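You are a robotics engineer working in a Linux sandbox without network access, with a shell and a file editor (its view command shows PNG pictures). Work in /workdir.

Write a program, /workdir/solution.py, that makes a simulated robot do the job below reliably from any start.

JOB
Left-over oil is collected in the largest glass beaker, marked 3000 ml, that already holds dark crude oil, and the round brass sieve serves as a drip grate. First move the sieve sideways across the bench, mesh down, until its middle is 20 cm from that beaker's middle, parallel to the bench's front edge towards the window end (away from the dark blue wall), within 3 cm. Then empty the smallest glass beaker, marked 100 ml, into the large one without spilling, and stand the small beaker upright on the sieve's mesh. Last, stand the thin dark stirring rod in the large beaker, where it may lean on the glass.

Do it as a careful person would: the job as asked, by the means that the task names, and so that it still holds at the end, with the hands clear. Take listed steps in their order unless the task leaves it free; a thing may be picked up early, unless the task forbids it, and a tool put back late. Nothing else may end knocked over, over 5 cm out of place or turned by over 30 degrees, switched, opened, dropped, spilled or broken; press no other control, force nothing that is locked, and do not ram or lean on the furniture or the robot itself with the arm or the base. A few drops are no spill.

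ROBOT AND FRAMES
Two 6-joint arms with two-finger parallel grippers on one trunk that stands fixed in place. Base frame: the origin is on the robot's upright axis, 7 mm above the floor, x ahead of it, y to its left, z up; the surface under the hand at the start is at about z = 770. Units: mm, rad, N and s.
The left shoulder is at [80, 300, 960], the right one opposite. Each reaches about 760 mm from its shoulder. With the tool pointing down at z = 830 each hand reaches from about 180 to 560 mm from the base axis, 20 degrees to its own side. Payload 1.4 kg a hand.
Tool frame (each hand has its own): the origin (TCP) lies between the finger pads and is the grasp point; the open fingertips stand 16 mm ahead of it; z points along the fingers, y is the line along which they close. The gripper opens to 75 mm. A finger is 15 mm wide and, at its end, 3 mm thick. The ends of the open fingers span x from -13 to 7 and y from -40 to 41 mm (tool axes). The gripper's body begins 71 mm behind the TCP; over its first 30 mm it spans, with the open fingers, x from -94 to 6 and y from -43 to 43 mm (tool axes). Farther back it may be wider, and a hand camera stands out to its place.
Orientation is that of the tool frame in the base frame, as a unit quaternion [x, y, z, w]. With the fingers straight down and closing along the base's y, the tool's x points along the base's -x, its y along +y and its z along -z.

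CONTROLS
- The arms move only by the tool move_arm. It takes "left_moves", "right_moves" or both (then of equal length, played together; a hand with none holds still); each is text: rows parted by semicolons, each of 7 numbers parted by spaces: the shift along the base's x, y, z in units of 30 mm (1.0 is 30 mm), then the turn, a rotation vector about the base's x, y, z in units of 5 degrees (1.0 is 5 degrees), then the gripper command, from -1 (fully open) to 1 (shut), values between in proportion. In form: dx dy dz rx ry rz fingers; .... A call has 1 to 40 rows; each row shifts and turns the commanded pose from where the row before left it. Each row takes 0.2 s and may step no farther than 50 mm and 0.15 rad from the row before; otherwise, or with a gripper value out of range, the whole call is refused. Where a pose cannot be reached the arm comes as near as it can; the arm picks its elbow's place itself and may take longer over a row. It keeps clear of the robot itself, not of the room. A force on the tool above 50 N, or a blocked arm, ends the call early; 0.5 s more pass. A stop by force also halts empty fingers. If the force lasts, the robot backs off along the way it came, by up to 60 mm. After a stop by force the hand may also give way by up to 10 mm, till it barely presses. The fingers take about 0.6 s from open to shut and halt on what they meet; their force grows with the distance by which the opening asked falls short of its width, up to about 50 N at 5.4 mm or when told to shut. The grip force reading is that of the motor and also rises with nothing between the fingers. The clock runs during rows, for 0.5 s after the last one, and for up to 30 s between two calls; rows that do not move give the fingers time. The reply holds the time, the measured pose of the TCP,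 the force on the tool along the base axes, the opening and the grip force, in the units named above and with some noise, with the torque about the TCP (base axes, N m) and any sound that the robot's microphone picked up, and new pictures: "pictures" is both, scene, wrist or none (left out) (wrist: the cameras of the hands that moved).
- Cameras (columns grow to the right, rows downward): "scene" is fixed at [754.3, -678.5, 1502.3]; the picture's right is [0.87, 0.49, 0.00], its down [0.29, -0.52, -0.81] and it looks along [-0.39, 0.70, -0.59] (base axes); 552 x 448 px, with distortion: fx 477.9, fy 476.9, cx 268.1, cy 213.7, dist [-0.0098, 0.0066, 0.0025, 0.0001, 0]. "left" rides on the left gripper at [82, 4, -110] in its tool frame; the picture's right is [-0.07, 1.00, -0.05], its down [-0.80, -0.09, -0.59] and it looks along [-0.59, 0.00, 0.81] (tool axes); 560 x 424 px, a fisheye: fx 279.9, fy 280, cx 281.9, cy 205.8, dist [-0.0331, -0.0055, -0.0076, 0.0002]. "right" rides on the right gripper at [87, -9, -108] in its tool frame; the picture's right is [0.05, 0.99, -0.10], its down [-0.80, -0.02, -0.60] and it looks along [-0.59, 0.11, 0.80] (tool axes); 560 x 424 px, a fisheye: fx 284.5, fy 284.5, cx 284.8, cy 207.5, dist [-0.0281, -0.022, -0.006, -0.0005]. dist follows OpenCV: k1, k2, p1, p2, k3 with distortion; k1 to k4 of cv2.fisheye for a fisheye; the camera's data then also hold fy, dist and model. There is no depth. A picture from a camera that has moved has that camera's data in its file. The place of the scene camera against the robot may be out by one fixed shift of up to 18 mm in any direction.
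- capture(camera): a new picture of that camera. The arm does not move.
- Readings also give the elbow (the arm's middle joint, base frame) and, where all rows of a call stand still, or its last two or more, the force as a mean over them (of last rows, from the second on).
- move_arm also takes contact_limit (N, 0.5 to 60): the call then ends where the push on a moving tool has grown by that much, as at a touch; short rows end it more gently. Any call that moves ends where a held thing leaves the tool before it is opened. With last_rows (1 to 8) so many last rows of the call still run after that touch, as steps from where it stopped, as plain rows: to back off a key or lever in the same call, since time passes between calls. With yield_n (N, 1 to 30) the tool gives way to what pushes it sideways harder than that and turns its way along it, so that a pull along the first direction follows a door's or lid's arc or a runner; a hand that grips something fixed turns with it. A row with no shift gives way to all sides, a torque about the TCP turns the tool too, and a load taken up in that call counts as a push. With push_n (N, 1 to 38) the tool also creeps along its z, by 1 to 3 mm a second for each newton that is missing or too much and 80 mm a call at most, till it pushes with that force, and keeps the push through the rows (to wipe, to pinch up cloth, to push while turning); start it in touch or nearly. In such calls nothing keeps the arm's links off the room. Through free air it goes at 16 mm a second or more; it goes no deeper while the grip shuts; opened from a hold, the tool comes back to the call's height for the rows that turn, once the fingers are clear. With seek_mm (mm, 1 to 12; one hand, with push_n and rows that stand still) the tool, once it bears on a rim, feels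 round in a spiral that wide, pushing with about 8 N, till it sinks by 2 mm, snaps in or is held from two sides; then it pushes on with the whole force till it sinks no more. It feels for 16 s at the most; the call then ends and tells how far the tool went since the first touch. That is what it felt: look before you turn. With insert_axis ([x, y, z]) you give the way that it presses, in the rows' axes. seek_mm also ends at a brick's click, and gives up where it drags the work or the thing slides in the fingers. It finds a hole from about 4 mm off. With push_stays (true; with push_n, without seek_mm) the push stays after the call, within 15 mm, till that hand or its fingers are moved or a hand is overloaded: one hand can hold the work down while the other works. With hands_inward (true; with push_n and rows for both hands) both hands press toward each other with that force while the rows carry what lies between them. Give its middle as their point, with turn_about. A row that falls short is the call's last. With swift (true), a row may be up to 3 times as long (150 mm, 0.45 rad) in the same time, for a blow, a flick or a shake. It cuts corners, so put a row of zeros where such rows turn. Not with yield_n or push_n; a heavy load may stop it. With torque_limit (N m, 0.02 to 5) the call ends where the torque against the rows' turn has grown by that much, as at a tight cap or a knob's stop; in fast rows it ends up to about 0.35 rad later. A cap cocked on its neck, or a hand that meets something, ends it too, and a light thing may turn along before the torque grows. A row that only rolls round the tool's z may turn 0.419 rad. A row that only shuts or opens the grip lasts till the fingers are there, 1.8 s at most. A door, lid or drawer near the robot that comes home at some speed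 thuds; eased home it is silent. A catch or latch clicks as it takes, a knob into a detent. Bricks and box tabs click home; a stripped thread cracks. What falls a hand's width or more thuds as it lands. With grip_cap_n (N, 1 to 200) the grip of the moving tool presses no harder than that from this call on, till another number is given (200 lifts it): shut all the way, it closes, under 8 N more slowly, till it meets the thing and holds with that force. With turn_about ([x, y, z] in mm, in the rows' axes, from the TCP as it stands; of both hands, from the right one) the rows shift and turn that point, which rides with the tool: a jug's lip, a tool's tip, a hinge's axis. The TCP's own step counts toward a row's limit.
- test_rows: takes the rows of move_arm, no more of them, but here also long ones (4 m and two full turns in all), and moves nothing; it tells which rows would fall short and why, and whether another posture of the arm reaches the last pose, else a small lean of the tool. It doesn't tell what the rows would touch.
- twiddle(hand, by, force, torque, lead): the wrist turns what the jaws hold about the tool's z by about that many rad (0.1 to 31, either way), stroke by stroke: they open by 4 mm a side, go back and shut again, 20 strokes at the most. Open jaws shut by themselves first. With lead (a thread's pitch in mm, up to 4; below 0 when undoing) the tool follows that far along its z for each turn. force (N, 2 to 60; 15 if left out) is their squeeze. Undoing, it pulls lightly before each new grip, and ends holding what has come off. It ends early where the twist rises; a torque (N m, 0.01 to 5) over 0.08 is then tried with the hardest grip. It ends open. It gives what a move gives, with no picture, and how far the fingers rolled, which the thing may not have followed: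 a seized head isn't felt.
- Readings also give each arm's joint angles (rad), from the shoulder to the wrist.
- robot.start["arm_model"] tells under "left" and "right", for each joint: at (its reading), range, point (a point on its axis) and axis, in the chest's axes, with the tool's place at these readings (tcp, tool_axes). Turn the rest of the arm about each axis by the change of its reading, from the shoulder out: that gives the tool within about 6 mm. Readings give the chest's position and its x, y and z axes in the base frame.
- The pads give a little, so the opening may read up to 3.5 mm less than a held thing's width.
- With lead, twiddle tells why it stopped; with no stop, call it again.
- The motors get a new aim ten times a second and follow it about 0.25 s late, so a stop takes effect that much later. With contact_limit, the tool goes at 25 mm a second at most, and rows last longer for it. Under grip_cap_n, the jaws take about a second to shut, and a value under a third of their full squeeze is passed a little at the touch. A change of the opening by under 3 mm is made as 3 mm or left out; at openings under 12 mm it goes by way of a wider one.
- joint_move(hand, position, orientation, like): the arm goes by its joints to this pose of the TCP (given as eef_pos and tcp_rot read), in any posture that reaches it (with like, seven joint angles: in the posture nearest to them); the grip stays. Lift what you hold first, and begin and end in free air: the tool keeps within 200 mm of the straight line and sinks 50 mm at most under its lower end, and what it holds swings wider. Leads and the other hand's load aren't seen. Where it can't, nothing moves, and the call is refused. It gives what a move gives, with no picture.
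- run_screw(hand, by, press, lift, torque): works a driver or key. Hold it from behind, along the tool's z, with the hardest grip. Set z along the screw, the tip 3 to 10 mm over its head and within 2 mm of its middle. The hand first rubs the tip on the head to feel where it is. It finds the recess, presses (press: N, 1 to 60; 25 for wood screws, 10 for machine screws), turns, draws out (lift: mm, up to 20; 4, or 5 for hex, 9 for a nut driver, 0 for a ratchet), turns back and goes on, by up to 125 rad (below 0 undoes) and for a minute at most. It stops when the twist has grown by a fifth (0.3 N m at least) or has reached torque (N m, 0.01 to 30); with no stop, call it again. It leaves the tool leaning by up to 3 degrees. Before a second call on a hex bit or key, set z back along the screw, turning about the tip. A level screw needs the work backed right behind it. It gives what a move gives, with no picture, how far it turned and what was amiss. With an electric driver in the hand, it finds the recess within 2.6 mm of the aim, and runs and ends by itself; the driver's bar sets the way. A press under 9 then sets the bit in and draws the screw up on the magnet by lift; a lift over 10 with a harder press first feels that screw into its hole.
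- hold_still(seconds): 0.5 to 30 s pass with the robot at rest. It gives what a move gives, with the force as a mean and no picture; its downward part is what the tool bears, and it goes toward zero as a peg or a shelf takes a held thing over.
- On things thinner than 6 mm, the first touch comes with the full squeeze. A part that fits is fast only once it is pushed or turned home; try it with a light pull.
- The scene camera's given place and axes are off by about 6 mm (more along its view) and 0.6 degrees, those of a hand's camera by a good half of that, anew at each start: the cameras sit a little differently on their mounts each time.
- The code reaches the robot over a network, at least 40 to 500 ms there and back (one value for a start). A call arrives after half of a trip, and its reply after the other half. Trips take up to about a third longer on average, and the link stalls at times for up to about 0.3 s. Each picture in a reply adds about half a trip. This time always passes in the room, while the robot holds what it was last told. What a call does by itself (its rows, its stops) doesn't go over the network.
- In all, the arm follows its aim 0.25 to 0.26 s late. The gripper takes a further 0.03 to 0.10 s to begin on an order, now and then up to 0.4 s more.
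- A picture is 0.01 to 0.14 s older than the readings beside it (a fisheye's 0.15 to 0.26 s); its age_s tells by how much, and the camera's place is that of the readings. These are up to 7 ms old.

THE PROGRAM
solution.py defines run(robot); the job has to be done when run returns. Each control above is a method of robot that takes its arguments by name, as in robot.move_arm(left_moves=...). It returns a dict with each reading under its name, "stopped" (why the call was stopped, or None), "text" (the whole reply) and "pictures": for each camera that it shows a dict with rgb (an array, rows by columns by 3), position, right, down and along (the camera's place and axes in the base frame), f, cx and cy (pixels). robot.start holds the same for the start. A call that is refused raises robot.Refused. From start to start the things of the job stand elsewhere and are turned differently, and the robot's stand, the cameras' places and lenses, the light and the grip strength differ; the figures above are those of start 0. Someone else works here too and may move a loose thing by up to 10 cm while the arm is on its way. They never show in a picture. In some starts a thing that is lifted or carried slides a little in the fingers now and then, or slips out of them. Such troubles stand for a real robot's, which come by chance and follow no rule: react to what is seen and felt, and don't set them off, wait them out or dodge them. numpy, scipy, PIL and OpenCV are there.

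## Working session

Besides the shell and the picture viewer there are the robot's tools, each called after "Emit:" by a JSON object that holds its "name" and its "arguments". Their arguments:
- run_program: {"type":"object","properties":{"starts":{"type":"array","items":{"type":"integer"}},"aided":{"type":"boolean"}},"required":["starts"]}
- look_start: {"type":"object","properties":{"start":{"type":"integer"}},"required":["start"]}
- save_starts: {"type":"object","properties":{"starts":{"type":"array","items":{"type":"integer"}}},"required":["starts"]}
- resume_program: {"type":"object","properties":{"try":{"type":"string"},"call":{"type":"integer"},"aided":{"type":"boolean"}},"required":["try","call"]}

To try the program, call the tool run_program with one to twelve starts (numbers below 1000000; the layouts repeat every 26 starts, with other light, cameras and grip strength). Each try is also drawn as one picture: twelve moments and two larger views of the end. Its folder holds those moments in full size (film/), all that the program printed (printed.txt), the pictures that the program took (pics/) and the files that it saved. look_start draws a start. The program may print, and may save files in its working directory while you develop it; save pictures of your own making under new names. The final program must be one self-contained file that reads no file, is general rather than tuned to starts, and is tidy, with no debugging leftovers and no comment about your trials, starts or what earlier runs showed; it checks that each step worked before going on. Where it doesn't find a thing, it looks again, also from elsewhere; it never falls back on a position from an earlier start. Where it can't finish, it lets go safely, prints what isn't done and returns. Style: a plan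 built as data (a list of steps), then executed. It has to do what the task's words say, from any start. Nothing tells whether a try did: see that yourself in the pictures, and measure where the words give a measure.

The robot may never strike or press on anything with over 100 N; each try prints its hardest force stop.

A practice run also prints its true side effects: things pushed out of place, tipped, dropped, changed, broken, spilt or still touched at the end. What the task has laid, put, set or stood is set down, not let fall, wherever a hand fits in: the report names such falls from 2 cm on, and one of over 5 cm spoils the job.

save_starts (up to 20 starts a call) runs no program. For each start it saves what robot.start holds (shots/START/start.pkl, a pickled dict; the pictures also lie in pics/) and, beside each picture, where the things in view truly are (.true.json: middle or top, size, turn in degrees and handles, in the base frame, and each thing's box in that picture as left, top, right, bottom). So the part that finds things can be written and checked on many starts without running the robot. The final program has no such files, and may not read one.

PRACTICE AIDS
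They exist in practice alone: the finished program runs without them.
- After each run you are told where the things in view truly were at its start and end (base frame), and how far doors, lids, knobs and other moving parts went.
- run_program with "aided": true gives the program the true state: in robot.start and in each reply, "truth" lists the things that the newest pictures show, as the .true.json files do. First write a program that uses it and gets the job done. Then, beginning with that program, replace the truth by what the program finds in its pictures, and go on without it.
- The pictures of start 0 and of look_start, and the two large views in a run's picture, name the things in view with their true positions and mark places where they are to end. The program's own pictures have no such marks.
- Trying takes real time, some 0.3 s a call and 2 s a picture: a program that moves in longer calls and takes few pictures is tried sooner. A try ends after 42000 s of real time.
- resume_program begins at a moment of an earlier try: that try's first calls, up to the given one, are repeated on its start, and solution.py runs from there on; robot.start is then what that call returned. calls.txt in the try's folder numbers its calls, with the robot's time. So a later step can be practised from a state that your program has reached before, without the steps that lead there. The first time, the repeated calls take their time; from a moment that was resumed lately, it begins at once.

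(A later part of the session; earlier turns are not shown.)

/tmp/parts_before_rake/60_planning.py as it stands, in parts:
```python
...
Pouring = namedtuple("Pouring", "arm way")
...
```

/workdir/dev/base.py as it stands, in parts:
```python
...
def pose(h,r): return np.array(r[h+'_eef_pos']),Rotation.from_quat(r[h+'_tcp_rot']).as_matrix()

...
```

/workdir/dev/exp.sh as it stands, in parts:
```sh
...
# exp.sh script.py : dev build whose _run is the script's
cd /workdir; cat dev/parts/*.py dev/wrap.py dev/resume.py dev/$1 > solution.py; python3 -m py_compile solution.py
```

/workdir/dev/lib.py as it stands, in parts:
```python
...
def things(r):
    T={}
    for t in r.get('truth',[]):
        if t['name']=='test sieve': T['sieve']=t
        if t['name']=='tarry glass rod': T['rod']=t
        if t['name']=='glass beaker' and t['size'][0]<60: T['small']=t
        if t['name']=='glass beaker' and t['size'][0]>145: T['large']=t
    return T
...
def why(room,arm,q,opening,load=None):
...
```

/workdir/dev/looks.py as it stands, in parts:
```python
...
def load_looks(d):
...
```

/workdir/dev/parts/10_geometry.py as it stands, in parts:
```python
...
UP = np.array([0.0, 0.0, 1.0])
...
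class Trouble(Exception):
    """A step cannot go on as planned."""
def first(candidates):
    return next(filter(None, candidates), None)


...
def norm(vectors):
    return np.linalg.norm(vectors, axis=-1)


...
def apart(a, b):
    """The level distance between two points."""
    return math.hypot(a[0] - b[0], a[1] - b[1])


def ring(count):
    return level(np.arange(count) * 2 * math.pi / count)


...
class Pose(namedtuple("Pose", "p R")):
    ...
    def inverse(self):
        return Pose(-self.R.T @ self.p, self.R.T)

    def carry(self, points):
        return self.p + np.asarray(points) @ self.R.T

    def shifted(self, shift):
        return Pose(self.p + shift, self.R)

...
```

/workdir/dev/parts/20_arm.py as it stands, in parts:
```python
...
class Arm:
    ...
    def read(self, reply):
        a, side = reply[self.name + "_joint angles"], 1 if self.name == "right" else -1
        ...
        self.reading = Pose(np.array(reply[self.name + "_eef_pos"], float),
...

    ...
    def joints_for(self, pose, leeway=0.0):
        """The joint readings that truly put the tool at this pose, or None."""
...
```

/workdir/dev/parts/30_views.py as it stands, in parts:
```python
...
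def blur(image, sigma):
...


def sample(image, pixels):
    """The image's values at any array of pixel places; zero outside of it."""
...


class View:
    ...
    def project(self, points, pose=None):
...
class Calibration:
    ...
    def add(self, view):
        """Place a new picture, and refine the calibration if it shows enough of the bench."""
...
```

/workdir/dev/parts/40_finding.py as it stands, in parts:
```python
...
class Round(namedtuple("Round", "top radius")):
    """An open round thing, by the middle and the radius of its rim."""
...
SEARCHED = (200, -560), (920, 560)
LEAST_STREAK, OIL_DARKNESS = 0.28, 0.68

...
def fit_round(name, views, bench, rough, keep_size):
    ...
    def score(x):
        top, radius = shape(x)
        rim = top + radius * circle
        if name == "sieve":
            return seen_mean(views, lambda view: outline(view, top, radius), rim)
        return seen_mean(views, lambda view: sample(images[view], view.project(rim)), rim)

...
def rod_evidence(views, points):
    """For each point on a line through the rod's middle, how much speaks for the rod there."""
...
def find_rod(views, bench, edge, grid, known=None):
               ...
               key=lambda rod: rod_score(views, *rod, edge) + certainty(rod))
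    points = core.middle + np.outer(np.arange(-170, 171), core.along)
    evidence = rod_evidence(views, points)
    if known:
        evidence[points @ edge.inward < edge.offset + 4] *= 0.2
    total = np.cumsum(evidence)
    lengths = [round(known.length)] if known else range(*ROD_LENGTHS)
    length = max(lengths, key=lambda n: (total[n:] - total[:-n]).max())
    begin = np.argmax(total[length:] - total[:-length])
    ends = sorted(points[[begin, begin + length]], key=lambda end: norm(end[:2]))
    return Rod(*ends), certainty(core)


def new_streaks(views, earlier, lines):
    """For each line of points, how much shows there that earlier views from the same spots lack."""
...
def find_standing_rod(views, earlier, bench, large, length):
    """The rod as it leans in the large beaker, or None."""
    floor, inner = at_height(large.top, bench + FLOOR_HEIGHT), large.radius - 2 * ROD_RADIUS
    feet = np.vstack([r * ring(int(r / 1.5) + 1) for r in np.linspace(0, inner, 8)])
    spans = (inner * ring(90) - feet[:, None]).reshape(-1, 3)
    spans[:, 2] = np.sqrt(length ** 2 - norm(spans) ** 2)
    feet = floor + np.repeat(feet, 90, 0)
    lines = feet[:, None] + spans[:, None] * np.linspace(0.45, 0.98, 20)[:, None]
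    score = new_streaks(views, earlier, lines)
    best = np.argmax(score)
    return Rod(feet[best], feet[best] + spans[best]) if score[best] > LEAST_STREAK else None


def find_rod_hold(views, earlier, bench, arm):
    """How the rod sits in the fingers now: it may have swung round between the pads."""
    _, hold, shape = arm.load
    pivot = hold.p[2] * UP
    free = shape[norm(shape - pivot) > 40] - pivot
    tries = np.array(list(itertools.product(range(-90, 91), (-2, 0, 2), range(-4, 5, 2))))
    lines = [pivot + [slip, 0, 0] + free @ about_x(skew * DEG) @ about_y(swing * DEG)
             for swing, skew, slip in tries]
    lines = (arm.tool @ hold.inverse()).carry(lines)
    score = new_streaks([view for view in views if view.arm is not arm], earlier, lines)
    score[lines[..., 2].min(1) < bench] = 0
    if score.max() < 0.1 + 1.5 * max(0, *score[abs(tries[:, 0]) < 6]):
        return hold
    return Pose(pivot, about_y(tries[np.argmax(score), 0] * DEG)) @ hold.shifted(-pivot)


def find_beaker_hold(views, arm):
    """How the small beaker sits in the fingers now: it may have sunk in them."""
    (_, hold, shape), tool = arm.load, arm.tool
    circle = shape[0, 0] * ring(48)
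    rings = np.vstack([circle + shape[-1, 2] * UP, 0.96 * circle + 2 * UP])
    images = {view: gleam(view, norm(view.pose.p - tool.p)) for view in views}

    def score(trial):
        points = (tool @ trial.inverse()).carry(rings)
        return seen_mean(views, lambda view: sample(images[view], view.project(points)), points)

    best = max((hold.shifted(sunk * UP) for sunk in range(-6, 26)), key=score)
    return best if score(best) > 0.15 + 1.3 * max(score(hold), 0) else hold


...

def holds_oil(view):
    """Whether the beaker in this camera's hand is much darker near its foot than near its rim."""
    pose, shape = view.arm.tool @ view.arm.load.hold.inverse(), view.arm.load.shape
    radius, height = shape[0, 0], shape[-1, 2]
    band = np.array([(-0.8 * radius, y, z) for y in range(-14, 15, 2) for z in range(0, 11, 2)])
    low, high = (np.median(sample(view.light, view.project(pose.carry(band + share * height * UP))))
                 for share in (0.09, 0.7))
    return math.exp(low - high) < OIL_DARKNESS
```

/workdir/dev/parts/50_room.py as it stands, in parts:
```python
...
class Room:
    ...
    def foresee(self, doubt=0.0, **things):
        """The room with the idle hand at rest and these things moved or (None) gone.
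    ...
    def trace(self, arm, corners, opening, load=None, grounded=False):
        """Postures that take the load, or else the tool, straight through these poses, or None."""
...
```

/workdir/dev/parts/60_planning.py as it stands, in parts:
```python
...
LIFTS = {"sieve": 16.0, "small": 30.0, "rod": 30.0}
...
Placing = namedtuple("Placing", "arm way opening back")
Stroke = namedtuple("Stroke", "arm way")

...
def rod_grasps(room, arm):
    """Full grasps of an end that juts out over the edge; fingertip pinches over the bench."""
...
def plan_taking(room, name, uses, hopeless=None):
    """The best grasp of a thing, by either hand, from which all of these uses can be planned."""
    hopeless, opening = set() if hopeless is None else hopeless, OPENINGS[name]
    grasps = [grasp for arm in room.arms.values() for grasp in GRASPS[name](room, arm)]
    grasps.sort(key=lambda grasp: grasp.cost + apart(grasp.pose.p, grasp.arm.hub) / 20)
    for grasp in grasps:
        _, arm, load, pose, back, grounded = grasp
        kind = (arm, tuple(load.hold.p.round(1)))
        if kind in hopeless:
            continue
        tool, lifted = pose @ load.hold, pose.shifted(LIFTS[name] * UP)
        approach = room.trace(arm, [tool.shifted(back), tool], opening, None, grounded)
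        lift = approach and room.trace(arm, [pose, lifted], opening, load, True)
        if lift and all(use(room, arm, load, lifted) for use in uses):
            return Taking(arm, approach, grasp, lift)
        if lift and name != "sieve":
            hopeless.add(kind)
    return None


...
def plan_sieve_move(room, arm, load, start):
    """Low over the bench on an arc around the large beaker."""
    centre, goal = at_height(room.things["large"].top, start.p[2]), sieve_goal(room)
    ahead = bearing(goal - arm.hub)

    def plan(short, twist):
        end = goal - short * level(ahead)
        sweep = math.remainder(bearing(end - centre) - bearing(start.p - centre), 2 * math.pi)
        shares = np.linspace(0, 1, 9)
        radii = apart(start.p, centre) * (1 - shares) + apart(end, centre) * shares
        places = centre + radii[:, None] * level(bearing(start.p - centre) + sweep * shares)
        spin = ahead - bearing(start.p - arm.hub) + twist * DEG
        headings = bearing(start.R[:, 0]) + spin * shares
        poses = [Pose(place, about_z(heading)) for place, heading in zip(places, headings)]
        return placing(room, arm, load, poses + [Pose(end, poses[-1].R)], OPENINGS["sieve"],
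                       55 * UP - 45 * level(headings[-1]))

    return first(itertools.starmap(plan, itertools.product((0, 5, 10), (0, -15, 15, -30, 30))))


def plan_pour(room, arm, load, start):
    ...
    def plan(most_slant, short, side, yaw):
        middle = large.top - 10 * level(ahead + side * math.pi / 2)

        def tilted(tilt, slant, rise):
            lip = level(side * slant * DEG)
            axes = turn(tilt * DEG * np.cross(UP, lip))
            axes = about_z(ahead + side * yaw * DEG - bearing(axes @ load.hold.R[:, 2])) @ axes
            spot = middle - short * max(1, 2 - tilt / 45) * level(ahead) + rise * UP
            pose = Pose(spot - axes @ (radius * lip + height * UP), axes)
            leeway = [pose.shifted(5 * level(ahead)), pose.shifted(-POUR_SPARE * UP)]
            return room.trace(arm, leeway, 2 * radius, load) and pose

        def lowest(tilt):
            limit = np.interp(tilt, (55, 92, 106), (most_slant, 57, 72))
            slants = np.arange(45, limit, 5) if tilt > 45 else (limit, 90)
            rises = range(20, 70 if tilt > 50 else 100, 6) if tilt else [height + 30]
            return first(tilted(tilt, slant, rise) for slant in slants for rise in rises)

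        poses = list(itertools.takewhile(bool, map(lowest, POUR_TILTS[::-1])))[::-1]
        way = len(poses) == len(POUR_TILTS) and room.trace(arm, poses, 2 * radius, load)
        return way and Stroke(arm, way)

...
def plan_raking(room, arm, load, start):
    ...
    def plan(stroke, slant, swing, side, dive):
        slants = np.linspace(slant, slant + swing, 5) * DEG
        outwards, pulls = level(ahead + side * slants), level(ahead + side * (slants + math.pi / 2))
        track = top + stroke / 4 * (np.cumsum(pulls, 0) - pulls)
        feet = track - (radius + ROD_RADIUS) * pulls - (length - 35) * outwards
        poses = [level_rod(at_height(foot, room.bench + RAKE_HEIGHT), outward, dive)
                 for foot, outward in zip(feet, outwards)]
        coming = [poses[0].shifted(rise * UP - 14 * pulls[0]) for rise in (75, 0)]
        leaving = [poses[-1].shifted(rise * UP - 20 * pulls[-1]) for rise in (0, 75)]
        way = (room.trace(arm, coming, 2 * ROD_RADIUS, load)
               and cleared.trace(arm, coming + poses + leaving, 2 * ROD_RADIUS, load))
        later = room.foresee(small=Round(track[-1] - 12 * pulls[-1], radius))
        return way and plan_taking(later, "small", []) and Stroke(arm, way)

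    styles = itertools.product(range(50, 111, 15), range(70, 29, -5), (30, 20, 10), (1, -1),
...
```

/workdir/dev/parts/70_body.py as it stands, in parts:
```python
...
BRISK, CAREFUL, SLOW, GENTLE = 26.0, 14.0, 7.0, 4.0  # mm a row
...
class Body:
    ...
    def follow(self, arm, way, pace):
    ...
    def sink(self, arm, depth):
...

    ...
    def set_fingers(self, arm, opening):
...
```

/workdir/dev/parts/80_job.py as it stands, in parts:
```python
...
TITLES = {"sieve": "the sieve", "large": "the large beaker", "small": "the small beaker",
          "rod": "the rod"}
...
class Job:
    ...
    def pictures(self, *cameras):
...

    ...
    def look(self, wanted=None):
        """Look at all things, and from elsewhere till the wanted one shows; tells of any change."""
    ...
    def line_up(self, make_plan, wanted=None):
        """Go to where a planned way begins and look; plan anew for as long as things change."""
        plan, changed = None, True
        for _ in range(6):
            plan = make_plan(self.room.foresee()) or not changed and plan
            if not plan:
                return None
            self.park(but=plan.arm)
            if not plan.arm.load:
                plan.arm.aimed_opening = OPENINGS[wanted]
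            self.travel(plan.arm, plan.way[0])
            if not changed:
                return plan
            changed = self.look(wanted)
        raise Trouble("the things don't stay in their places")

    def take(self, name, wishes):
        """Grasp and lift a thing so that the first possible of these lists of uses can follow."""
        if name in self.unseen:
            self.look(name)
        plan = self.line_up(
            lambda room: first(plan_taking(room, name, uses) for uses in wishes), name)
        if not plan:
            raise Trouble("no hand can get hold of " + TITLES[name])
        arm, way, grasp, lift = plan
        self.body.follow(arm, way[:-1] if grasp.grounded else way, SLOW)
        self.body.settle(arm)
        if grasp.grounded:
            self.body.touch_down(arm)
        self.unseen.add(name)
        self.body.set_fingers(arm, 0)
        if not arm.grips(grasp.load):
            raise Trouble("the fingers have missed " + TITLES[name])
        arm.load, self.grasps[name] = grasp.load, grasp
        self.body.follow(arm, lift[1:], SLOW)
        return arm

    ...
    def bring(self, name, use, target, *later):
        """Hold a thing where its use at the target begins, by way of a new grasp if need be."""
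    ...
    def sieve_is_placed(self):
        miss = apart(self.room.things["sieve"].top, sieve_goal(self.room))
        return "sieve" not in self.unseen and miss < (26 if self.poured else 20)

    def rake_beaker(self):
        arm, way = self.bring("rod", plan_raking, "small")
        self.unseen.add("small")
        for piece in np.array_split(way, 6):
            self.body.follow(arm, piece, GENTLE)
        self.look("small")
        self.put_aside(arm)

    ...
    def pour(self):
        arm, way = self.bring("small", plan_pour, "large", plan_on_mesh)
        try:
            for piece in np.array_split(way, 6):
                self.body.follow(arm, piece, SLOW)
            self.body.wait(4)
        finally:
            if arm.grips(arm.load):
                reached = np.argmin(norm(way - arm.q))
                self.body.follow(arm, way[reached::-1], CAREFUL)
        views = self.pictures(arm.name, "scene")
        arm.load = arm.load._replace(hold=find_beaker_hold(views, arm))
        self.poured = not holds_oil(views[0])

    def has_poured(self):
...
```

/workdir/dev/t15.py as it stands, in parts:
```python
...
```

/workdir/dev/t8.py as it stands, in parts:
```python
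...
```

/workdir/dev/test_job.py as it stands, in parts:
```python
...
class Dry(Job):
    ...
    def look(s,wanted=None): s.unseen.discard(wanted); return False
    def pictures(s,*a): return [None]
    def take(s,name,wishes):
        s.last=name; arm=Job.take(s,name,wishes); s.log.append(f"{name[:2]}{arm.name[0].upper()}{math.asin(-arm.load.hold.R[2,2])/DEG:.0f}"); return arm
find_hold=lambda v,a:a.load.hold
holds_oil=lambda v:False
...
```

```bash
cd /workdir && python3 - <<'E'
def sub(p,old,new):
    s=open(p).read(); assert s.count(old)==1,(p,old); open(p,'w').write(s.replace(old,new))
P='dev/parts/'; p=P+'40_finding.py'
s=open(p).read(); a=s.index("def find_beaker_hold"); b=s.index("def holds_oil")
open(p,'w').write(s[:a]+'''def find_beaker_hold(view):
    """How the small beaker sits in this camera's hand, by its greenish rim and foot: it may sink."""
    _, hold, shape = view.arm.load
    circle = shape[0, 0] * ring(48)
    rings = np.vstack([circle + shape[-1, 2] * UP, 0.96 * circle + 2 * UP])
    shifts = np.array(list(itertools.product(range(-6, 7), range(-2, 3), range(-16, 26))))
    pixels = view.project((view.arm.tool @ hold.inverse()).carry(rings - shifts[:, None]))
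    green = np.log(view.rgb + 8) @ np.float32([-0.7, 1, -0.3])
    tint, seen = np.tanh((blur(green, 2.7) - blur(green, 8)) / 0.015), sample(view.clear, pixels)
    score = (sample(tint, pixels) * seen).sum(1) / (seen.sum(1) + 0.3 * len(rings))
    if score.max() < 0.08 + score[abs(shifts[:, 2]) <= 4].max():
        return hold
    return hold.shifted(shifts[np.argmax(score), 2] * UP)


def find_hold(views, earlier, bench, arm):
    own = first(view for view in views if view.arm is arm)
    if arm.load.name == "rod":
        return find_rod_hold([view for view in views if view is not own], earlier, bench, arm)
    return find_beaker_hold(own) if own and arm.load.name == "small" else arm.load.hold


'''+s[b:])
sub(p,'score = new_streaks([view for view in views if view.arm is not arm], earlier, lines)','score = new_streaks(views, earlier, lines)')
sub(p,'OIL_DARKNESS = 0.28, 0.68','OIL_DARKNESS = 0.28, 0.72')
sub(p,'''    if name == "sieve":
        spread = [''','''    if name == "sieve" or keep_size:
        spread = [''')
sub(p,'''"""How the small beaker sits in this camera's hand, by its greenish rim and foot: it may sink."""''','''"""How deep the small beaker sits in this camera's hand now, by its greenish rim and foot."""''')
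sub(P+'80_job.py','''        views = self.pictures(arm.name, "scene")
        arm.load = arm.load._replace(hold=find_beaker_hold(views, arm))
        self.poured = not holds_oil(views[0])
''','''        view, = self.pictures(arm.name)
        arm.load = arm.load._replace(hold=find_beaker_hold(view))
        self.poured = not holds_oil(view)
''')
sub(P+'80_job.py','''        arm, way = self.bring("rod", plan_raking, "small")
        self.unseen.add("small")
        for piece in np.array_split(way, 6):
            self.body.follow(arm, piece, GENTLE)
        self.look("small")
''','''        arm, way, drawn = self.bring("rod", plan_raking, "small")
        self.unseen.add("small")
        for piece in np.array_split(way, 6):
            self.body.follow(arm, piece, GENTLE)
        self.room.things["small"] = drawn
        self.look("small")
''')
sub(P+'60_planning.py','Stroke = namedtuple("Stroke", "arm way")','Pouring = namedtuple("Pouring", "arm way")\nRaking = namedtuple("Raking", "arm way drawn")')
sub(P+'60_planning.py','''        later = room.foresee(small=Round(track[-1] - 12 * pulls[-1], radius))
        return way and plan_taking(later, "small", []) and Stroke(arm, way)
''','''        drawn = Round(track[-1] - 12 * pulls[-1], radius)
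        taking = way and plan_taking(room.foresee(small=drawn), "small", [])
        return taking and Raking(arm, way, drawn)
''')
sub(P+'60_planning.py','return way and Stroke(arm, way)','return way and Pouring(arm, way)')
sub('dev/test_job.py','find_hold=lambda v,a:a.load.hold','find_hold=lambda v:v.load.hold')
sub('dev/test_job.py','def pictures(s,*a): return [None]','def pictures(s,*a): return [s.arms[a[0]]]')
E
cat > dev/t19.py <<'E'
import sys; sys.path.insert(0,'/workdir/dev')
from looks import *
L=load_looks('020_start400')[-1]; room=L['room'].foresee(); rod=room.things['rod']; print(rod,room.edge.offset-rod.near@room.edge.inward)
C=Counter()
for arm in room.arms.values():
    for g in rod_grasps(room,arm):
        tool=g.pose@g.load.hold; k=(arm.name[0],round(g.load.hold.p[2],-1),g.grounded)
        if room.trace(arm,[tool.shifted(g.back),tool],28,None,g.grounded):
            lift=room.trace(arm,[g.pose,g.pose.shifted(30*UP)],28,g.load,True)
            C[k,'ok' if lift else str(why(room,arm,arm.joints_for(tool),28,g.load))]+=1
print(C)
E
python3 dev/t19.py | sed 's/np.float64//g' | cut -c1-900
```

```text
Rod(near=array([492.3,  24.1, 792.2]), far=array([647.6, 148.5, 792.2])) 11.493561378408913
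Counter({(('l', (90.0), True), "[(-3, 'finger', 'bench'), (-3, 'thumb', 'bench')]"): 2, (('l', (50.0), True), "[(-3, 'finger', 'bench'), (-3, 'thumb', 'bench')]"): 2, (('r', (90.0), True), "[(-3, 'finger', 'bench'), (-3, 'thumb', 'bench')]"): 2, (('r', (50.0), True), "[(-3, 'finger', 'bench'), (-3, 'thumb', 'bench')]"): 2, (('l', (90.0), True), "[(-2, 'finger', 'bench'), (-2, 'thumb', 'bench')]"): 1, (('l', (60.0), True), "[(-2, 'finger', 'bench'), (-2, 'thumb', 'bench')]"): 1, (('l', (50.0), True), "[(-2, 'finger', 'bench'), (-2, 'thumb', 'bench')]"): 1, (('r', (50.0), True), "[(-2, 'finger', 'bench'), (-2, 'thumb', 'bench')]"): 1})
```

```bash
cd /workdir && grep -v ' play ' runs/020_start400/trace.txt | sed -n '/^270\//,/^301\//p' | sed 's/ si .* ro / ro /; s/ si .*INHAND/ INHAND/' | cut -c1-120 | grep -v -e '^27[89]' -e '^28[01]'
```

```text
270/498 . r 8 [652.9 -28.9 826. ] e [-1.8 0. -9.4] w 6.0 F [ 2 1 -2] T [-24. -1. 51.] 88
270/498 TOOK rod right pitch -50 hold [-8.4 0. 49.7] w 6.0
271/502 . r 16 [557. -28.7 833.8] e [-0.7 -0.1 -0.5] w 6.0 F [ 5 2 -2] T [-24. -4. 50.] 90
275/504 LOOK None False INHAND rod [ 5. 0. -5.] tilt 90 vs 90
276/510 . r 17 [501.1 42.7 839.2] e [-0. -0.1 5.1] w 6.0 F [-3 -4 0] T [-24. -4. 51.] 90
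277/512 . r 7 [501. 43.7 813.9] e [-0.2 0.9 2.4] w 6.0 F [-3 -3 2] T [-24. -3. 50.] 90
282/516 . r 1 [503.9 46.5 808.9] e [0.1 0.5 1.1] w 6.0 F [-2 -2 0] T [-23. -3. 51.] 91
282/516 touch [466.4 15.2 7. ]
283/518 . r 3 [503.8 46.7 808.8] e [-0. 0.7 1. ] w 28.0 F [-2 -2 0]
284/520 . r 11 [501.7 47.5 853.3] e [-2. 0.9 -5.8] w 28.0 F [ 0 0 -2]
285/527 . r 29 [ 275.2 -398.1 1161.7] e [-1.1 2.5 0.9] w 0.0 F [3 1 3]
289/528 LOOK rod False ro 0.76 [-0 -1]
290/537 . l 27 [482.1 10.8 850.7] e [ 1.4 -2. 1.5] w 28.0 F [-1 2 0]
294/538 LOOK rod True ro 0.61 [18 11]
294/538 RECOVER
295/542 . l 3 [482.1 10.8 850.6] e [ 1.4 -2. 1.4] w 28.0 F [-2 3 0]
296/546 . l 16 [466.2 1.5 928.7] e [-1.8 0.9 -3.2] w 28.0 F [ 6 -6 0]
297/551 . l 25 [ 275.1 399.8 1160.2] e [-1.2 -0.6 -0.6] w 0.0 F [ 1 -2 -1]
301/552 LOOK None False ro 0.76 [ 0 -0]
```

```bash
cd /workdir && python3 - <<'E'
def sub(p,old,new):
    s=open(p).read(); assert s.count(old)==1,(p,old); open(p,'w').write(s.replace(old,new))
P='dev/parts/'
sub(P+'60_planning.py','''        lift = approach and room.trace(arm, [pose, lifted], opening, load, True)
''','''        lift = approach and room.trace(arm, [tool, lifted @ load.hold], opening, None, True)
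''')
sub(P+'60_planning.py','''        tool, lifted = pose @ load.hold, pose.shifted(LIFTS[name] * UP)
''','''        tool, lifted = pose @ load.hold, pose.shifted(LIFTS[name] * UP)
''')
sub(P+'60_planning.py','lift = approach and room.trace(arm, [tool, lifted','lift = approach and cleared.trace(arm, [tool, lifted')
sub(P+'60_planning.py','''    grasps = [grasp for arm in room.arms.values()''','''    cleared = room.foresee(**{name: None})
    grasps = [grasp for arm in room.arms.values()''')
sub(P+'60_planning.py','''    def plan(short, twist):''','''    def plan(short, twist, skipped):''')
sub(P+'60_planning.py','''        shares = np.linspace(0, 1, 9)
''','''        shares = np.linspace(0, 1, 9)[skipped:]
''')
sub(P+'60_planning.py','''    return first(itertools.starmap(plan, itertools.product((0, 5, 10), (0, -15, 15, -30, 30))))
''','''    styles = itertools.product((0, 5, 10), (0, -15, 15, -30, 30), (0, 1))
    return first(itertools.starmap(plan, styles))
''')
sub(P+'80_job.py','''        if not plan:
            raise Trouble("no hand can get hold of " + TITLES[name])
''','''        self.unseen.add(name)
        if not plan:
            raise Trouble("no hand can get hold of " + TITLES[name])
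''')
sub(P+'80_job.py','''        self.unseen.add(name)
        self.body.set_fingers(arm, 0)
''','''        self.body.set_fingers(arm, 0)
''')
E
cat > dev/t20.py <<'E'
import sys; sys.path.insert(0,'/workdir/dev')
from looks import *
out=[]
for d in sys.argv[2:]:
    for L in load_looks(d):
        t=L['truth']['rod']; room=L['room']; k=room.things['rod']
        if len(L['views'])<3 or any(a.load and a.load.name=='rod' for a in L['arms'].values()) or t['centre'][2]>room.bench+6 or apart(t['centre'],k.middle)>25: continue
        mid=k.middle+k.along*((t['centre']-k.middle)@k.along); pts=mid+np.outer(np.arange(-170,171),k.along)
        ev=rod_evidence(L['views'],pts); ev[pts@room.edge.inward<room.edge.offset+4]*=0.2; tot=np.cumsum(ev); n=round(k.length); S=tot[n:]-tot[:-n]; c=170-n//2
        out.append((d[9:],L['n'],S[c-60:c+61]))
pickle.dump(out,open(sys.argv[1],'wb'))
E
export OMP_NUM_THREADS=1 OPENBLAS_NUM_THREADS=1; python3 dev/t20.py /tmp/h1.pkl $(cd runs; ls -d 010_* 011_* 014_*) & python3 dev/t20.py /tmp/h2.pkl $(cd runs; ls -d 015_* 016_start114 019_* 020_*); wait; python3 - <<'E'
import pickle,numpy as np
np.set_printoptions(precision=2,suppress=True,linewidth=200)
R=pickle.load(open('/tmp/h1.pkl','rb'))+pickle.load(open('/tmp/h2.pkl','rb')); S=np.array([r[2] for r in R]); x=np.arange(-60,61); print(len(R))
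for pen in (0,0.05,0.1,0.2,0.3):
    print(pen,[(d,int((abs(x[(S-pen*np.maximum(abs(x-d)-0,0)).argmax(1)])>7).sum())) for d in (0,3,-3,12,-12,30,-30)])
E
```

```text
648
0 [(0, 16), (3, 16), (-3, 16), (12, 16), (-12, 16), (30, 16), (-30, 16)]
0.05 [(0, 4), (3, 5), (-3, 4), (12, 21), (-12, 18), (30, 23), (-30, 18)]
0.1 [(0, 3), (3, 3), (-3, 3), (12, 37), (-12, 19), (30, 46), (-30, 20)]
0.2 [(0, 2), (3, 2), (-3, 1), (12, 100), (-12, 30), (30, 113), (-30, 33)]
0.3 [(0, 1), (3, 1), (-3, 1), (12, 165), (-12, 56), (30, 174), (-30, 62)]
```

```bash
cd /workdir && python3 - <<'E'
def sub(p,old,new):
    s=open(p).read(); assert s.count(old)==1,(p,old); open(p,'w').write(s.replace(old,new))
sub('dev/parts/40_finding.py','''    begin = np.argmax(total[length:] - total[:-length])
''','''    moved = norm((points[length:] + points[:-length]) / 2 - known.middle) if known else 0
    begin = np.argmax(total[length:] - total[:-length] - 0.06 * moved)
''')
E
awk 'length>100{print substr(FILENAME,1,12)":"FNR}' dev/parts/*.py; cd dev; export OMP_NUM_THREADS=1 OPENBLAS_NUM_THREADS=1; seq 26 51 | xargs -P2 -n13 python3 test_job.py plain > /tmp/o.txt; grep -c ' ok ' /tmp/o.txt; grep -v ' ok ' /tmp/o.txt | cut -c1-100; python3 t8.py plain 1; cd ..;  (cd runs; ls -d 014_* 015_* 016_start114 019_* 020_*) | xargs -P2 -n21 python3 dev/t15.py; dev/build.sh
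```

```text
24
50 24 FAIL  t2 move the sieve to 20 cm beside the large beaker: no hand can get hold of the sieve. 
1 ok  siL60 roR-20 RAKE smR25 smL35 roL22 t9 
la-moved-ok:152 la-near-ok:152 la-same-ok:152 si-moved-none:2 si-moved-ok:149 si-near-ok:151 si-same-ok:151 sm-moved-none:4 sm-moved-ok:112 sm-near-ok:116 sm-same-ok:116 []
la-moved-none:1 la-moved-ok:177 la-near-ok:178 la-same-ok:178 si-moved-WRONG:1 si-moved-none:1 si-moved-ok:172 si-near-WRONG:1 si-near-ok:173 si-same-WRONG:1 si-same-ok:173 sm-moved-none:18 sm-moved-ok:108 sm-near-ok:126 sm-same-ok:126 [('020400', 199, 'sieve', 1, 8), ('020400', 199, 'sieve', 9, 8), ('020400', 199, 'sieve', 70, 8)]
1926 solution.py
```

```bash
cd /workdir && python3 - <<'E'
def sub(p,old,new):
    s=open(p).read(); assert s.count(old)==1,(p,old); open(p,'w').write(s.replace(old,new))
sub('dev/parts/60_planning.py','''    styles = itertools.product((0, 5, 10), (0, -15, 15, -30, 30), (0, 1))
''','''    at_rim = load.shape[-1, 2] - load.hold.p[2] < 8
    styles = itertools.product(range(0, 16 if at_rim else 11, 5), (0, -15, 15, -30, 30), (0, 1))
''')
sub('dev/parts/60_planning.py','"""Low over the bench on an arc around the large beaker."""','"""Low over the bench on an arc around the large beaker, ending a little short if it must."""')
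sub('dev/parts/80_job.py','(26 if self.poured else 20)','(26 if self.poured else 22)')
E
cd dev; export OMP_NUM_THREADS=1 OPENBLAS_NUM_THREADS=1; echo 50 154 128 | xargs -P2 -n2 python3 test_job.py plain | cut -c1-60; cd ..; dev/build.sh
```

```text
128 24 ok  siL36 smR35 smL36 roR-10 roR22 t16 
50 24 ok  siL34 smR35 smL36 roR-10 roR22 t19 
154 24 ok  siL34 smR35 smL36 roR-10 roR22 t26 
1927 solution.py
```

Emit:
{"name": "run_program", "arguments": {"starts": [426,452,478,504,312,313,314,315,316,317,318,319], "aided": true}}

```text
start 426: the program ran to its end; ended at 425 s after 214 calls; force stops 0; side effects: none; picture: runs/021_start426/film.png
truly, at the start (base frame, mm): test sieve middle [539.0, 130.0, 810.0], turned -52.0 degrees; long bench filter stretch top [468.0, 337.0, 787.0], turned -52.0 degrees; glass beaker middle [775.0, -6.0, 823.0], turned 116.0 degrees; glass beaker middle [724.0, 158.0, 888.0], turned 8.0 degrees; tarry glass rod middle [636.0, -31.0, 791.0], turned -52.0 degrees; reagent bottle middle [267.0, 582.0, 878.0], turned -110.0 degrees; glass beaker middle [663.0, 602.0, 874.0], turned -82.0 degrees; middle filter stand middle [677.0, 612.0, 1113.0], turned -52.0 degrees
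truly, at the end (base frame, mm): test sieve middle [605.0, 318.0, 810.0], turned -24.0 degrees; long bench filter stretch top [468.0, 337.0, 787.0], turned -52.0 degrees; glass beaker middle [613.0, 319.0, 827.0], turned 119.0 degrees; glass beaker middle [724.0, 158.0, 888.0], turned 8.0 degrees; tarry glass rod middle [724.0, 158.0, 862.0], turned 1.0 degrees; reagent bottle middle [267.0, 582.0, 878.0], turned -110.0 degrees; separating funnel stopcock middle [495.0, 744.0, 1067.0], turned to 0.0 degrees (shut 0.0, open 90.0); filter funnel middle [658.0, 600.0, 1118.0], turned -52.0 degrees
truly, parts that move: separating funnel stopcock turns from 0 (shut) to 90 (open) degrees: 0 at the start, 0 to 0 on the way, 0 at the end; middle filter stand ring screw turns from 0 (shut) to 360 (open) degrees: 0 at the start, 0 to 0 on the way, 0 at the end
Trouble while trying to empty the small beaker into the large one: a move was stopped: stopped in row 9 (right hand): the held thing left the tool; the commanded pose is now the measured one.
The job is done.

start 452: the program ran to its end; ended at 466 s after 206 calls; force stops 0; side effects: none; picture: runs/021_start452/film.png
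truly, at the start (base frame, mm): test sieve middle [539.0, 130.0, 810.0], turned -52.0 degrees; long bench filter stretch top [468.0, 337.0, 787.0], turned -52.0 degrees; glass beaker middle [775.0, -6.0, 823.0], turned 116.0 degrees; glass beaker middle [724.0, 158.0, 888.0], turned 8.0 degrees; tarry glass rod middle [636.0, -31.0, 791.0], turned -52.0 degrees; reagent bottle middle [267.0, 582.0, 878.0], turned -110.0 degrees; glass beaker middle [663.0, 602.0, 874.0], turned -82.0 degrees; middle filter stand middle [677.0, 612.0, 1113.0], turned -52.0 degrees
truly, at the end (base frame, mm): test sieve middle [609.0, 319.0, 810.0], turned -21.0 degrees; long bench filter stretch top [468.0, 337.0, 787.0], turned -52.0 degrees; glass beaker middle [613.0, 320.0, 827.0], turned 146.0 degrees; glass beaker middle [724.0, 158.0, 888.0], turned 8.0 degrees; tarry glass rod middle [725.0, 166.0, 865.0], turned 55.0 degrees; reagent bottle middle [267.0, 582.0, 878.0], turned -110.0 degrees; separating funnel stopcock middle [495.0, 744.0, 1067.0], turned to 0.0 degrees (shut 0.0, open 90.0); filter funnel middle [658.0, 600.0, 1118.0], turned -52.0 degrees
truly, parts that move: separating funnel stopcock turns from 0 (shut) to 90 (open) degrees: 0 at the start, 0 to 0 on the way, 0 at the end; middle filter stand ring screw turns from 0 (shut) to 360 (open) degrees: 0 at the start, 0 to 0 on the way, 0 at the end
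The job is done.

start 478: the program ran to its end; ended at 493 s after 224 calls; force stops 0; side effects: none; picture: runs/021_start478/film.png
truly, at the start (base frame, mm): test sieve middle [539.0, 130.0, 810.0], turned -52.0 degrees; long bench filter stretch top [468.0, 337.0, 787.0], turned -52.0 degrees; glass beaker middle [775.0, -6.0, 823.0], turned 116.0 degrees; glass beaker middle [724.0, 158.0, 888.0], turned 8.0 degrees; tarry glass rod middle [636.0, -31.0, 791.0], turned -52.0 degrees; reagent bottle middle [267.0, 582.0, 878.0], turned -110.0 degrees; glass beaker middle [663.0, 602.0, 874.0], turned -82.0 degrees; middle filter stand middle [677.0, 612.0, 1113.0], turned -52.0 degrees; glass beaker middle [832.0, 411.0, 862.0], turned -82.0 degrees
truly, at the end (base frame, mm): test sieve middle [608.0, 316.0, 810.0], turned -20.0 degrees; long bench filter stretch top [468.0, 337.0, 787.0], turned -52.0 degrees; glass beaker middle [607.0, 316.0, 827.0], turned 104.0 degrees; glass beaker middle [724.0, 158.0, 888.0], turned 8.0 degrees; tarry glass rod middle [724.0, 158.0, 861.0], turned -19.0 degrees; reagent bottle middle [267.0, 582.0, 878.0], turned -110.0 degrees; separating funnel stopcock middle [495.0, 744.0, 1067.0], turned to 0.0 degrees (shut 0.0, open 90.0); filter funnel middle [658.0, 600.0, 1118.0], turned -52.0 degrees
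truly, parts that move: separating funnel stopcock turns from 0 (shut) to 90 (open) degrees: 0 at the start, 0 to 0 on the way, 0 at the end; middle filter stand ring screw turns from 0 (shut) to 360 (open) degrees: 0 at the start, 0 to 0 on the way, 0 at the end
Trouble while trying to empty the small beaker into the large one: a move was stopped: stopped in row 6 (left hand): the held thing left the tool; the commanded pose is now the measured one.
The job is done.

start 504: the program ran to its end; ended at 554 s after 232 calls; force stops 0; side effects: none; picture: runs/021_start504/film.png
truly, at the start (base frame, mm): test sieve middle [539.0, 130.0, 810.0], turned -52.0 degrees; long bench filter stretch top [468.0, 337.0, 787.0], turned -52.0 degrees; glass beaker middle [775.0, -6.0, 823.0], turned 116.0 degrees; glass beaker middle [724.0, 158.0, 888.0], turned 8.0 degrees; tarry glass rod middle [636.0, -31.0, 791.0], turned -52.0 degrees; reagent bottle middle [267.0, 582.0, 878.0], turned -110.0 degrees; glass beaker middle [663.0, 602.0, 874.0], turned -82.0 degrees; middle filter stand middle [677.0, 612.0, 1113.0], turned -52.0 degrees; glass beaker middle [832.0, 411.0, 862.0], turned -82.0 degrees
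truly, at the end (base frame, mm): test sieve middle [604.0, 318.0, 810.0], turned -21.0 degrees; long bench filter stretch top [468.0, 337.0, 787.0], turned -52.0 degrees; glass beaker middle [605.0, 319.0, 827.0], turned 147.0 degrees; glass beaker middle [724.0, 158.0, 888.0], turned 8.0 degrees; tarry glass rod middle [713.0, 147.0, 865.0], turned 39.0 degrees; reagent bottle middle [267.0, 582.0, 878.0], turned -110.0 degrees; separating funnel stopcock middle [495.0, 744.0, 1067.0], turned to 0.0 degrees (shut 0.0, open 90.0); filter funnel middle [658.0, 600.0, 1118.0], turned -52.0 degrees
truly, parts that move: separating funnel stopcock turns from 0 (shut) to 90 (open) degrees: 0 at the start, 0 to 0 on the way, 0 at the end
The job is done.

start 312: the program ran to its end; ended at 324 s after 170 calls; force stops 0; side effects: none; picture: runs/021_start312/film.png
truly, at the start (base frame, mm): test sieve middle [387.0, -76.0, 791.0], turned -96.0 degrees; long bench filter stretch top [481.0, 119.0, 770.0], turned -96.0 degrees; glass beaker middle [451.0, -320.0, 804.0], turned -180.0 degrees; glass beaker middle [537.0, -184.0, 869.0], turned -36.0 degrees; tarry glass rod middle [344.0, -257.0, 773.0], turned -96.0 degrees; chemical jar middle [386.0, -443.0, 830.0], turned 113.0 degrees; sample bottle middle [618.0, 463.0, 820.0], turned -167.0 degrees; glass beaker middle [814.0, 383.0, 877.0], turned -76.0 degrees; separating funnel stopcock middle [783.0, 386.0, 1046.0], turned to 0.0 degrees (shut 0.0, open 90.0); glass beaker middle [802.0, 170.0, 855.0], turned -126.0 degrees
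truly, at the end (base frame, mm): test sieve middle [558.0, 12.0, 791.0], turned -78.0 degrees; long bench filter stretch top [481.0, 119.0, 770.0], turned -96.0 degrees; glass beaker middle [557.0, 11.0, 808.0], turned -145.0 degrees; glass beaker middle [537.0, -184.0, 869.0], turned -36.0 degrees; tarry glass rod middle [538.0, -185.0, 843.0], turned -79.0 degrees; chemical jar middle [386.0, -443.0, 830.0], turned 113.0 degrees
truly, parts that move: separating funnel stopcock turns from 0 (shut) to 90 (open) degrees: 0 at the start, 0 to 0 on the way, 0 at the end; corner filter stand ring screw turns from 0 (shut) to 360 (open) degrees: 0 at the start, 0 to 0 on the way, 0 at the end
The job is done.

start 313: the program ran to its end; ended at 326 s after 129 calls; force stops 0; side effects: none; picture: runs/021_start313/film.png
truly, at the start (base frame, mm): test sieve middle [435.0, -6.0, 851.0], turned -78.0 degrees; long bench filter stretch top [478.0, 228.0, 828.0], turned -84.0 degrees; glass beaker middle [555.0, -244.0, 865.0], turned -119.0 degrees; glass beaker middle [606.0, -72.0, 933.0], turned -24.0 degrees; tarry glass rod middle [422.0, -191.0, 832.0], turned -84.0 degrees; sample bottle middle [575.0, -418.0, 882.0], turned -75.0 degrees; sample bottle middle [501.0, 583.0, 882.0], turned -34.0 degrees; glass beaker middle [797.0, 355.0, 919.0], turned -114.0 degrees; middle filter stand middle [815.0, 357.0, 1168.0], turned -84.0 degrees; big oil bottle middle [657.0, -606.0, 1026.0], turned -88.0 degrees
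truly, at the end (base frame, mm): test sieve middle [589.0, 127.0, 851.0], turned -51.0 degrees; long bench filter stretch top [478.0, 228.0, 828.0], turned -84.0 degrees; glass beaker middle [595.0, 128.0, 869.0], turned -87.0 degrees; glass beaker middle [606.0, -72.0, 933.0], turned -23.0 degrees; tarry glass rod middle [606.0, -72.0, 906.0], turned 49.0 degrees; sample bottle middle [575.0, -418.0, 882.0], turned -75.0 degrees; sample bottle middle [501.0, 583.0, 882.0], turned -34.0 degrees
truly, parts that move: separating funnel stopcock turns from 0 (shut) to 90 (open) degrees: 0 at the start, 0 to 0 on the way, 0 at the end
The job is done.

start 314: the program ran to its end; ended at 341 s after 166 calls; force stops 0; side effects: none; picture: runs/021_start314/film.png
truly, at the start (base frame, mm): test sieve middle [393.0, -71.0, 847.0], turned -95.0 degrees; long bench filter stretch top [490.0, 142.0, 824.0], turned -97.0 degrees; glass beaker middle [464.0, -330.0, 861.0], turned 112.0 degrees; glass beaker middle [544.0, -177.0, 929.0], turned -37.0 degrees; tarry glass rod middle [339.0, -250.0, 827.0], turned -97.0 degrees; wash bottle middle [374.0, -504.0, 930.0], turned 124.0 degrees; sample bottle middle [667.0, -321.0, 878.0], turned 154.0 degrees; big oil bottle middle [482.0, -688.0, 1020.0], turned -93.0 degrees; glass beaker middle [827.0, 191.0, 914.0], turned -127.0 degrees
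truly, at the end (base frame, mm): test sieve middle [568.0, 21.0, 847.0], turned -76.0 degrees; long bench filter stretch top [490.0, 142.0, 824.0], turned -97.0 degrees; glass beaker middle [566.0, 26.0, 865.0], turned 149.0 degrees; glass beaker middle [544.0, -177.0, 929.0], turned -37.0 degrees; tarry glass rod middle [544.0, -177.0, 901.0], turned 90.0 degrees; wash bottle middle [374.0, -504.0, 930.0], turned 124.0 degrees; big oil bottle middle [482.0, -688.0, 1020.0], turned -93.0 degrees; hose stand first clamp screw middle [239.0, 749.0, 878.0], turned to -0.0 degrees (shut 0.0, open 360.0)
truly, parts that move: hose stand first clamp screw turns from 0 (shut) to 360 (open) degrees: -0 at the start, -0 to -0 on the way, -0 at the end; corner filter stand ring screw turns from 0 (shut) to 360 (open) degrees: 0 at the start, 0 to 0 on the way, 0 at the end
The job is done.

start 315: the program ran to its end; ended at 444 s after 183 calls; force stops 0; side effects: none; picture: runs/021_start315/film.png
truly, at the start (base frame, mm): test sieve middle [433.0, -21.0, 812.0], turned -85.0 degrees; long bench filter stretch top [489.0, 190.0, 790.0], turned -85.0 degrees; glass beaker middle [565.0, -262.0, 825.0], turned 47.0 degrees; glass beaker middle [603.0, -100.0, 891.0], turned -25.0 degrees; tarry glass rod middle [426.0, -209.0, 793.0], turned -85.0 degrees; chemical jar middle [720.0, -357.0, 851.0], turned 33.0 degrees; glass beaker middle [798.0, 303.0, 877.0], turned -115.0 degrees; glass beaker middle [768.0, 517.0, 899.0], turned -65.0 degrees; middle filter stand middle [815.0, 304.0, 1115.0], turned -85.0 degrees; big oil bottle middle [643.0, -615.0, 979.0], turned -88.0 degrees; separating funnel stopcock middle [736.0, 514.0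, 1069.0], turned to 0.0 degrees (shut 0.0, open 90.0)
truly, at the end (base frame, mm): test sieve middle [588.0, 98.0, 812.0], turned -63.0 degrees; long bench filter stretch top [489.0, 190.0, 790.0], turned -85.0 degrees; glass beaker middle [589.0, 97.0, 829.0], turned 81.0 degrees; glass beaker middle [603.0, -100.0, 891.0], turned -25.0 degrees; tarry glass rod middle [601.0, -102.0, 867.0], turned 47.0 degrees
truly, parts that move: separating funnel stopcock turns from 0 (shut) to 90 (open) degrees: 0 at the start, 0 to 0 on the way, 0 at the end; corner filter stand ring screw turns from 0 (shut) to 360 (open) degrees: 0 at the start, 0 to 0 on the way, 0 at the end
Trouble while trying to stand the rod in the large beaker: the fingers have missed the rod.
The job is done.

start 316: the program ran to its end; ended at 368 s after 135 calls; force stops 0; side effects: none; picture: runs/021_start316/film.png
truly, at the start (base frame, mm): test sieve middle [426.0, -79.0, 848.0], turned -91.0 degrees; long bench filter stretch top [509.0, 147.0, 825.0], turned -92.0 degrees; glass beaker middle [513.0, -326.0, 862.0], turned -71.0 degrees; glass beaker middle [593.0, -168.0, 930.0], turned -32.0 degrees; tarry glass rod middle [394.0, -260.0, 828.0], turned -92.0 degrees; reagent bottle middle [483.0, 529.0, 920.0], turned -99.0 degrees
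truly, at the end (base frame, mm): test sieve middle [614.0, 33.0, 848.0], turned -29.0 degrees; long bench filter stretch top [509.0, 147.0, 825.0], turned -92.0 degrees; glass beaker middle [619.0, 32.0, 866.0], turned -37.0 degrees; glass beaker middle [593.0, -168.0, 930.0], turned -31.0 degrees; tarry glass rod middle [593.0, -168.0, 902.0], turned 16.0 degrees; reagent bottle middle [483.0, 529.0, 920.0], turned -99.0 degrees; hose stand first clamp screw middle [202.0, 733.0, 879.0], turned to -0.0 degrees (shut 0.0, open 360.0)
truly, parts that move: separating funnel stopcock turns from 0 (shut) to 90 (open) degrees: 0 at the start, 0 to 0 on the way, 0 at the end; hose stand first clamp screw turns from 0 (shut) to 360 (open) degrees: -0 at the start, -0 to -0 on the way, -0 at the end; corner filter stand ring screw turns from 0 (shut) to 360 (open) degrees: 0 at the start, 0 to 0 on the way, 0 at the end
The job is done.

start 317: the program ran to its end; ended at 391 s after 210 calls; force stops 0; side effects: none; picture: runs/021_start317/film.png
truly, at the start (base frame, mm): test sieve middle [388.0, -19.0, 829.0], turned -80.0 degrees; long bench filter stretch top [438.0, 204.0, 806.0], turned -85.0 degrees; glass beaker middle [507.0, -267.0, 843.0], turned 26.0 degrees; glass beaker middle [558.0, -95.0, 910.0], turned -25.0 degrees; tarry glass rod middle [374.0, -210.0, 810.0], turned -85.0 degrees; reagent bottle middle [595.0, -431.0, 899.0], turned 162.0 degrees; wash bottle middle [369.0, 544.0, 912.0], turned 78.0 degrees; reagent bottle cap middle [595.0, -431.0, 986.0], turned 162.0 degrees; glass beaker middle [757.0, 323.0, 896.0], turned -115.0 degrees; middle filter stand middle [775.0, 325.0, 1143.0], turned -85.0 degrees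; glass beaker middle [725.0, 544.0, 919.0], turned -65.0 degrees; big oil bottle middle [593.0, -629.0, 1002.0], turned -79.0 degrees; separating funnel stopcock middle [692.0, 541.0, 1096.0], turned to 0.0 degrees (shut 0.0, open 90.0)
truly, at the end (base frame, mm): test sieve middle [546.0, 105.0, 829.0], turned -54.0 degrees; long bench filter stretch top [438.0, 204.0, 806.0], turned -85.0 degrees; glass beaker middle [553.0, 110.0, 847.0], turned 40.0 degrees; glass beaker middle [558.0, -95.0, 910.0], turned -25.0 degrees; tarry glass rod middle [558.0, -95.0, 883.0], turned -87.0 degrees; wash bottle middle [369.0, 544.0, 912.0], turned 78.0 degrees; reagent bottle cap middle [595.0, -431.0, 986.0], turned 162.0 degrees; reagent bottle middle [595.0, -431.0, 899.0], turned 162.0 degrees; separating funnel stopcock middle [692.0, 541.0, 1096.0], turned to 0.0 degrees (shut 0.0, open 90.0)
truly, parts that move: separating funnel stopcock turns from 0 (shut) to 90 (open) degrees: 0 at the start, 0 to 0 on the way, 0 at the end; corner filter stand ring screw turns from 0 (shut) to 360 (open) degrees: 0 at the start, 0 to 0 on the way, 0 at the end
The job is done.

start 318: the program ran to its end; ended at 306 s after 130 calls; force stops 0; side effects: none; picture: runs/021_start318/film.png
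truly, at the start (base frame, mm): test sieve middle [446.0, -32.0, 796.0], turned -92.0 degrees; long bench filter stretch top [526.0, 170.0, 774.0], turned -92.0 degrees; glass beaker middle [524.0, -284.0, 809.0], turned -1.0 degrees; glass beaker middle [605.0, -130.0, 874.0], turned -32.0 degrees; tarry glass rod middle [416.0, -217.0, 777.0], turned -92.0 degrees; big oil bottle middle [582.0, -630.0, 962.0], turned -90.0 degrees
truly, at the end (base frame, mm): test sieve middle [608.0, 70.0, 796.0], turned -79.0 degrees; long bench filter stretch top [526.0, 170.0, 774.0], turned -92.0 degrees; glass beaker middle [610.0, 72.0, 813.0], turned 31.0 degrees; glass beaker middle [605.0, -130.0, 874.0], turned -32.0 degrees; tarry glass rod middle [605.0, -130.0, 848.0], turned 50.0 degrees
truly, parts that move: separating funnel stopcock turns from 0 (shut) to 90 (open) degrees: 0 at the start, 0 to 0 on the way, 0 at the end; corner filter stand ring screw turns from 0 (shut) to 360 (open) degrees: 0 at the start, 0 to 0 on the way, 0 at the end
The job is done.

start 319: the program ran to its end; ended at 330 s after 162 calls; force stops 0; side effects: none; picture: runs/021_start319/film.png
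truly, at the start (base frame, mm): test sieve middle [533.0, 88.0, 808.0], turned -83.0 degrees; long bench filter stretch top [581.0, 301.0, 786.0], turned -83.0 degrees; glass beaker middle [677.0, -141.0, 822.0], turned 112.0 degrees; glass beaker middle [705.0, 15.0, 887.0], turned -23.0 degrees; tarry glass rod middle [531.0, -100.0, 790.0], turned -83.0 degrees; foam tray middle [711.0, -356.0, 613.0], turned -77.0 degrees; big oil bottle middle [756.0, -481.0, 975.0], turned -81.0 degrees
truly, at the end (base frame, mm): test sieve middle [679.0, 211.0, 808.0], turned -65.0 degrees; long bench filter stretch top [581.0, 301.0, 786.0], turned -83.0 degrees; glass beaker middle [681.0, 209.0, 826.0], turned 158.0 degrees; glass beaker middle [705.0, 16.0, 887.0], turned -23.0 degrees; tarry glass rod middle [705.0, 16.0, 860.0], turned 4.0 degrees
The job is done.
```

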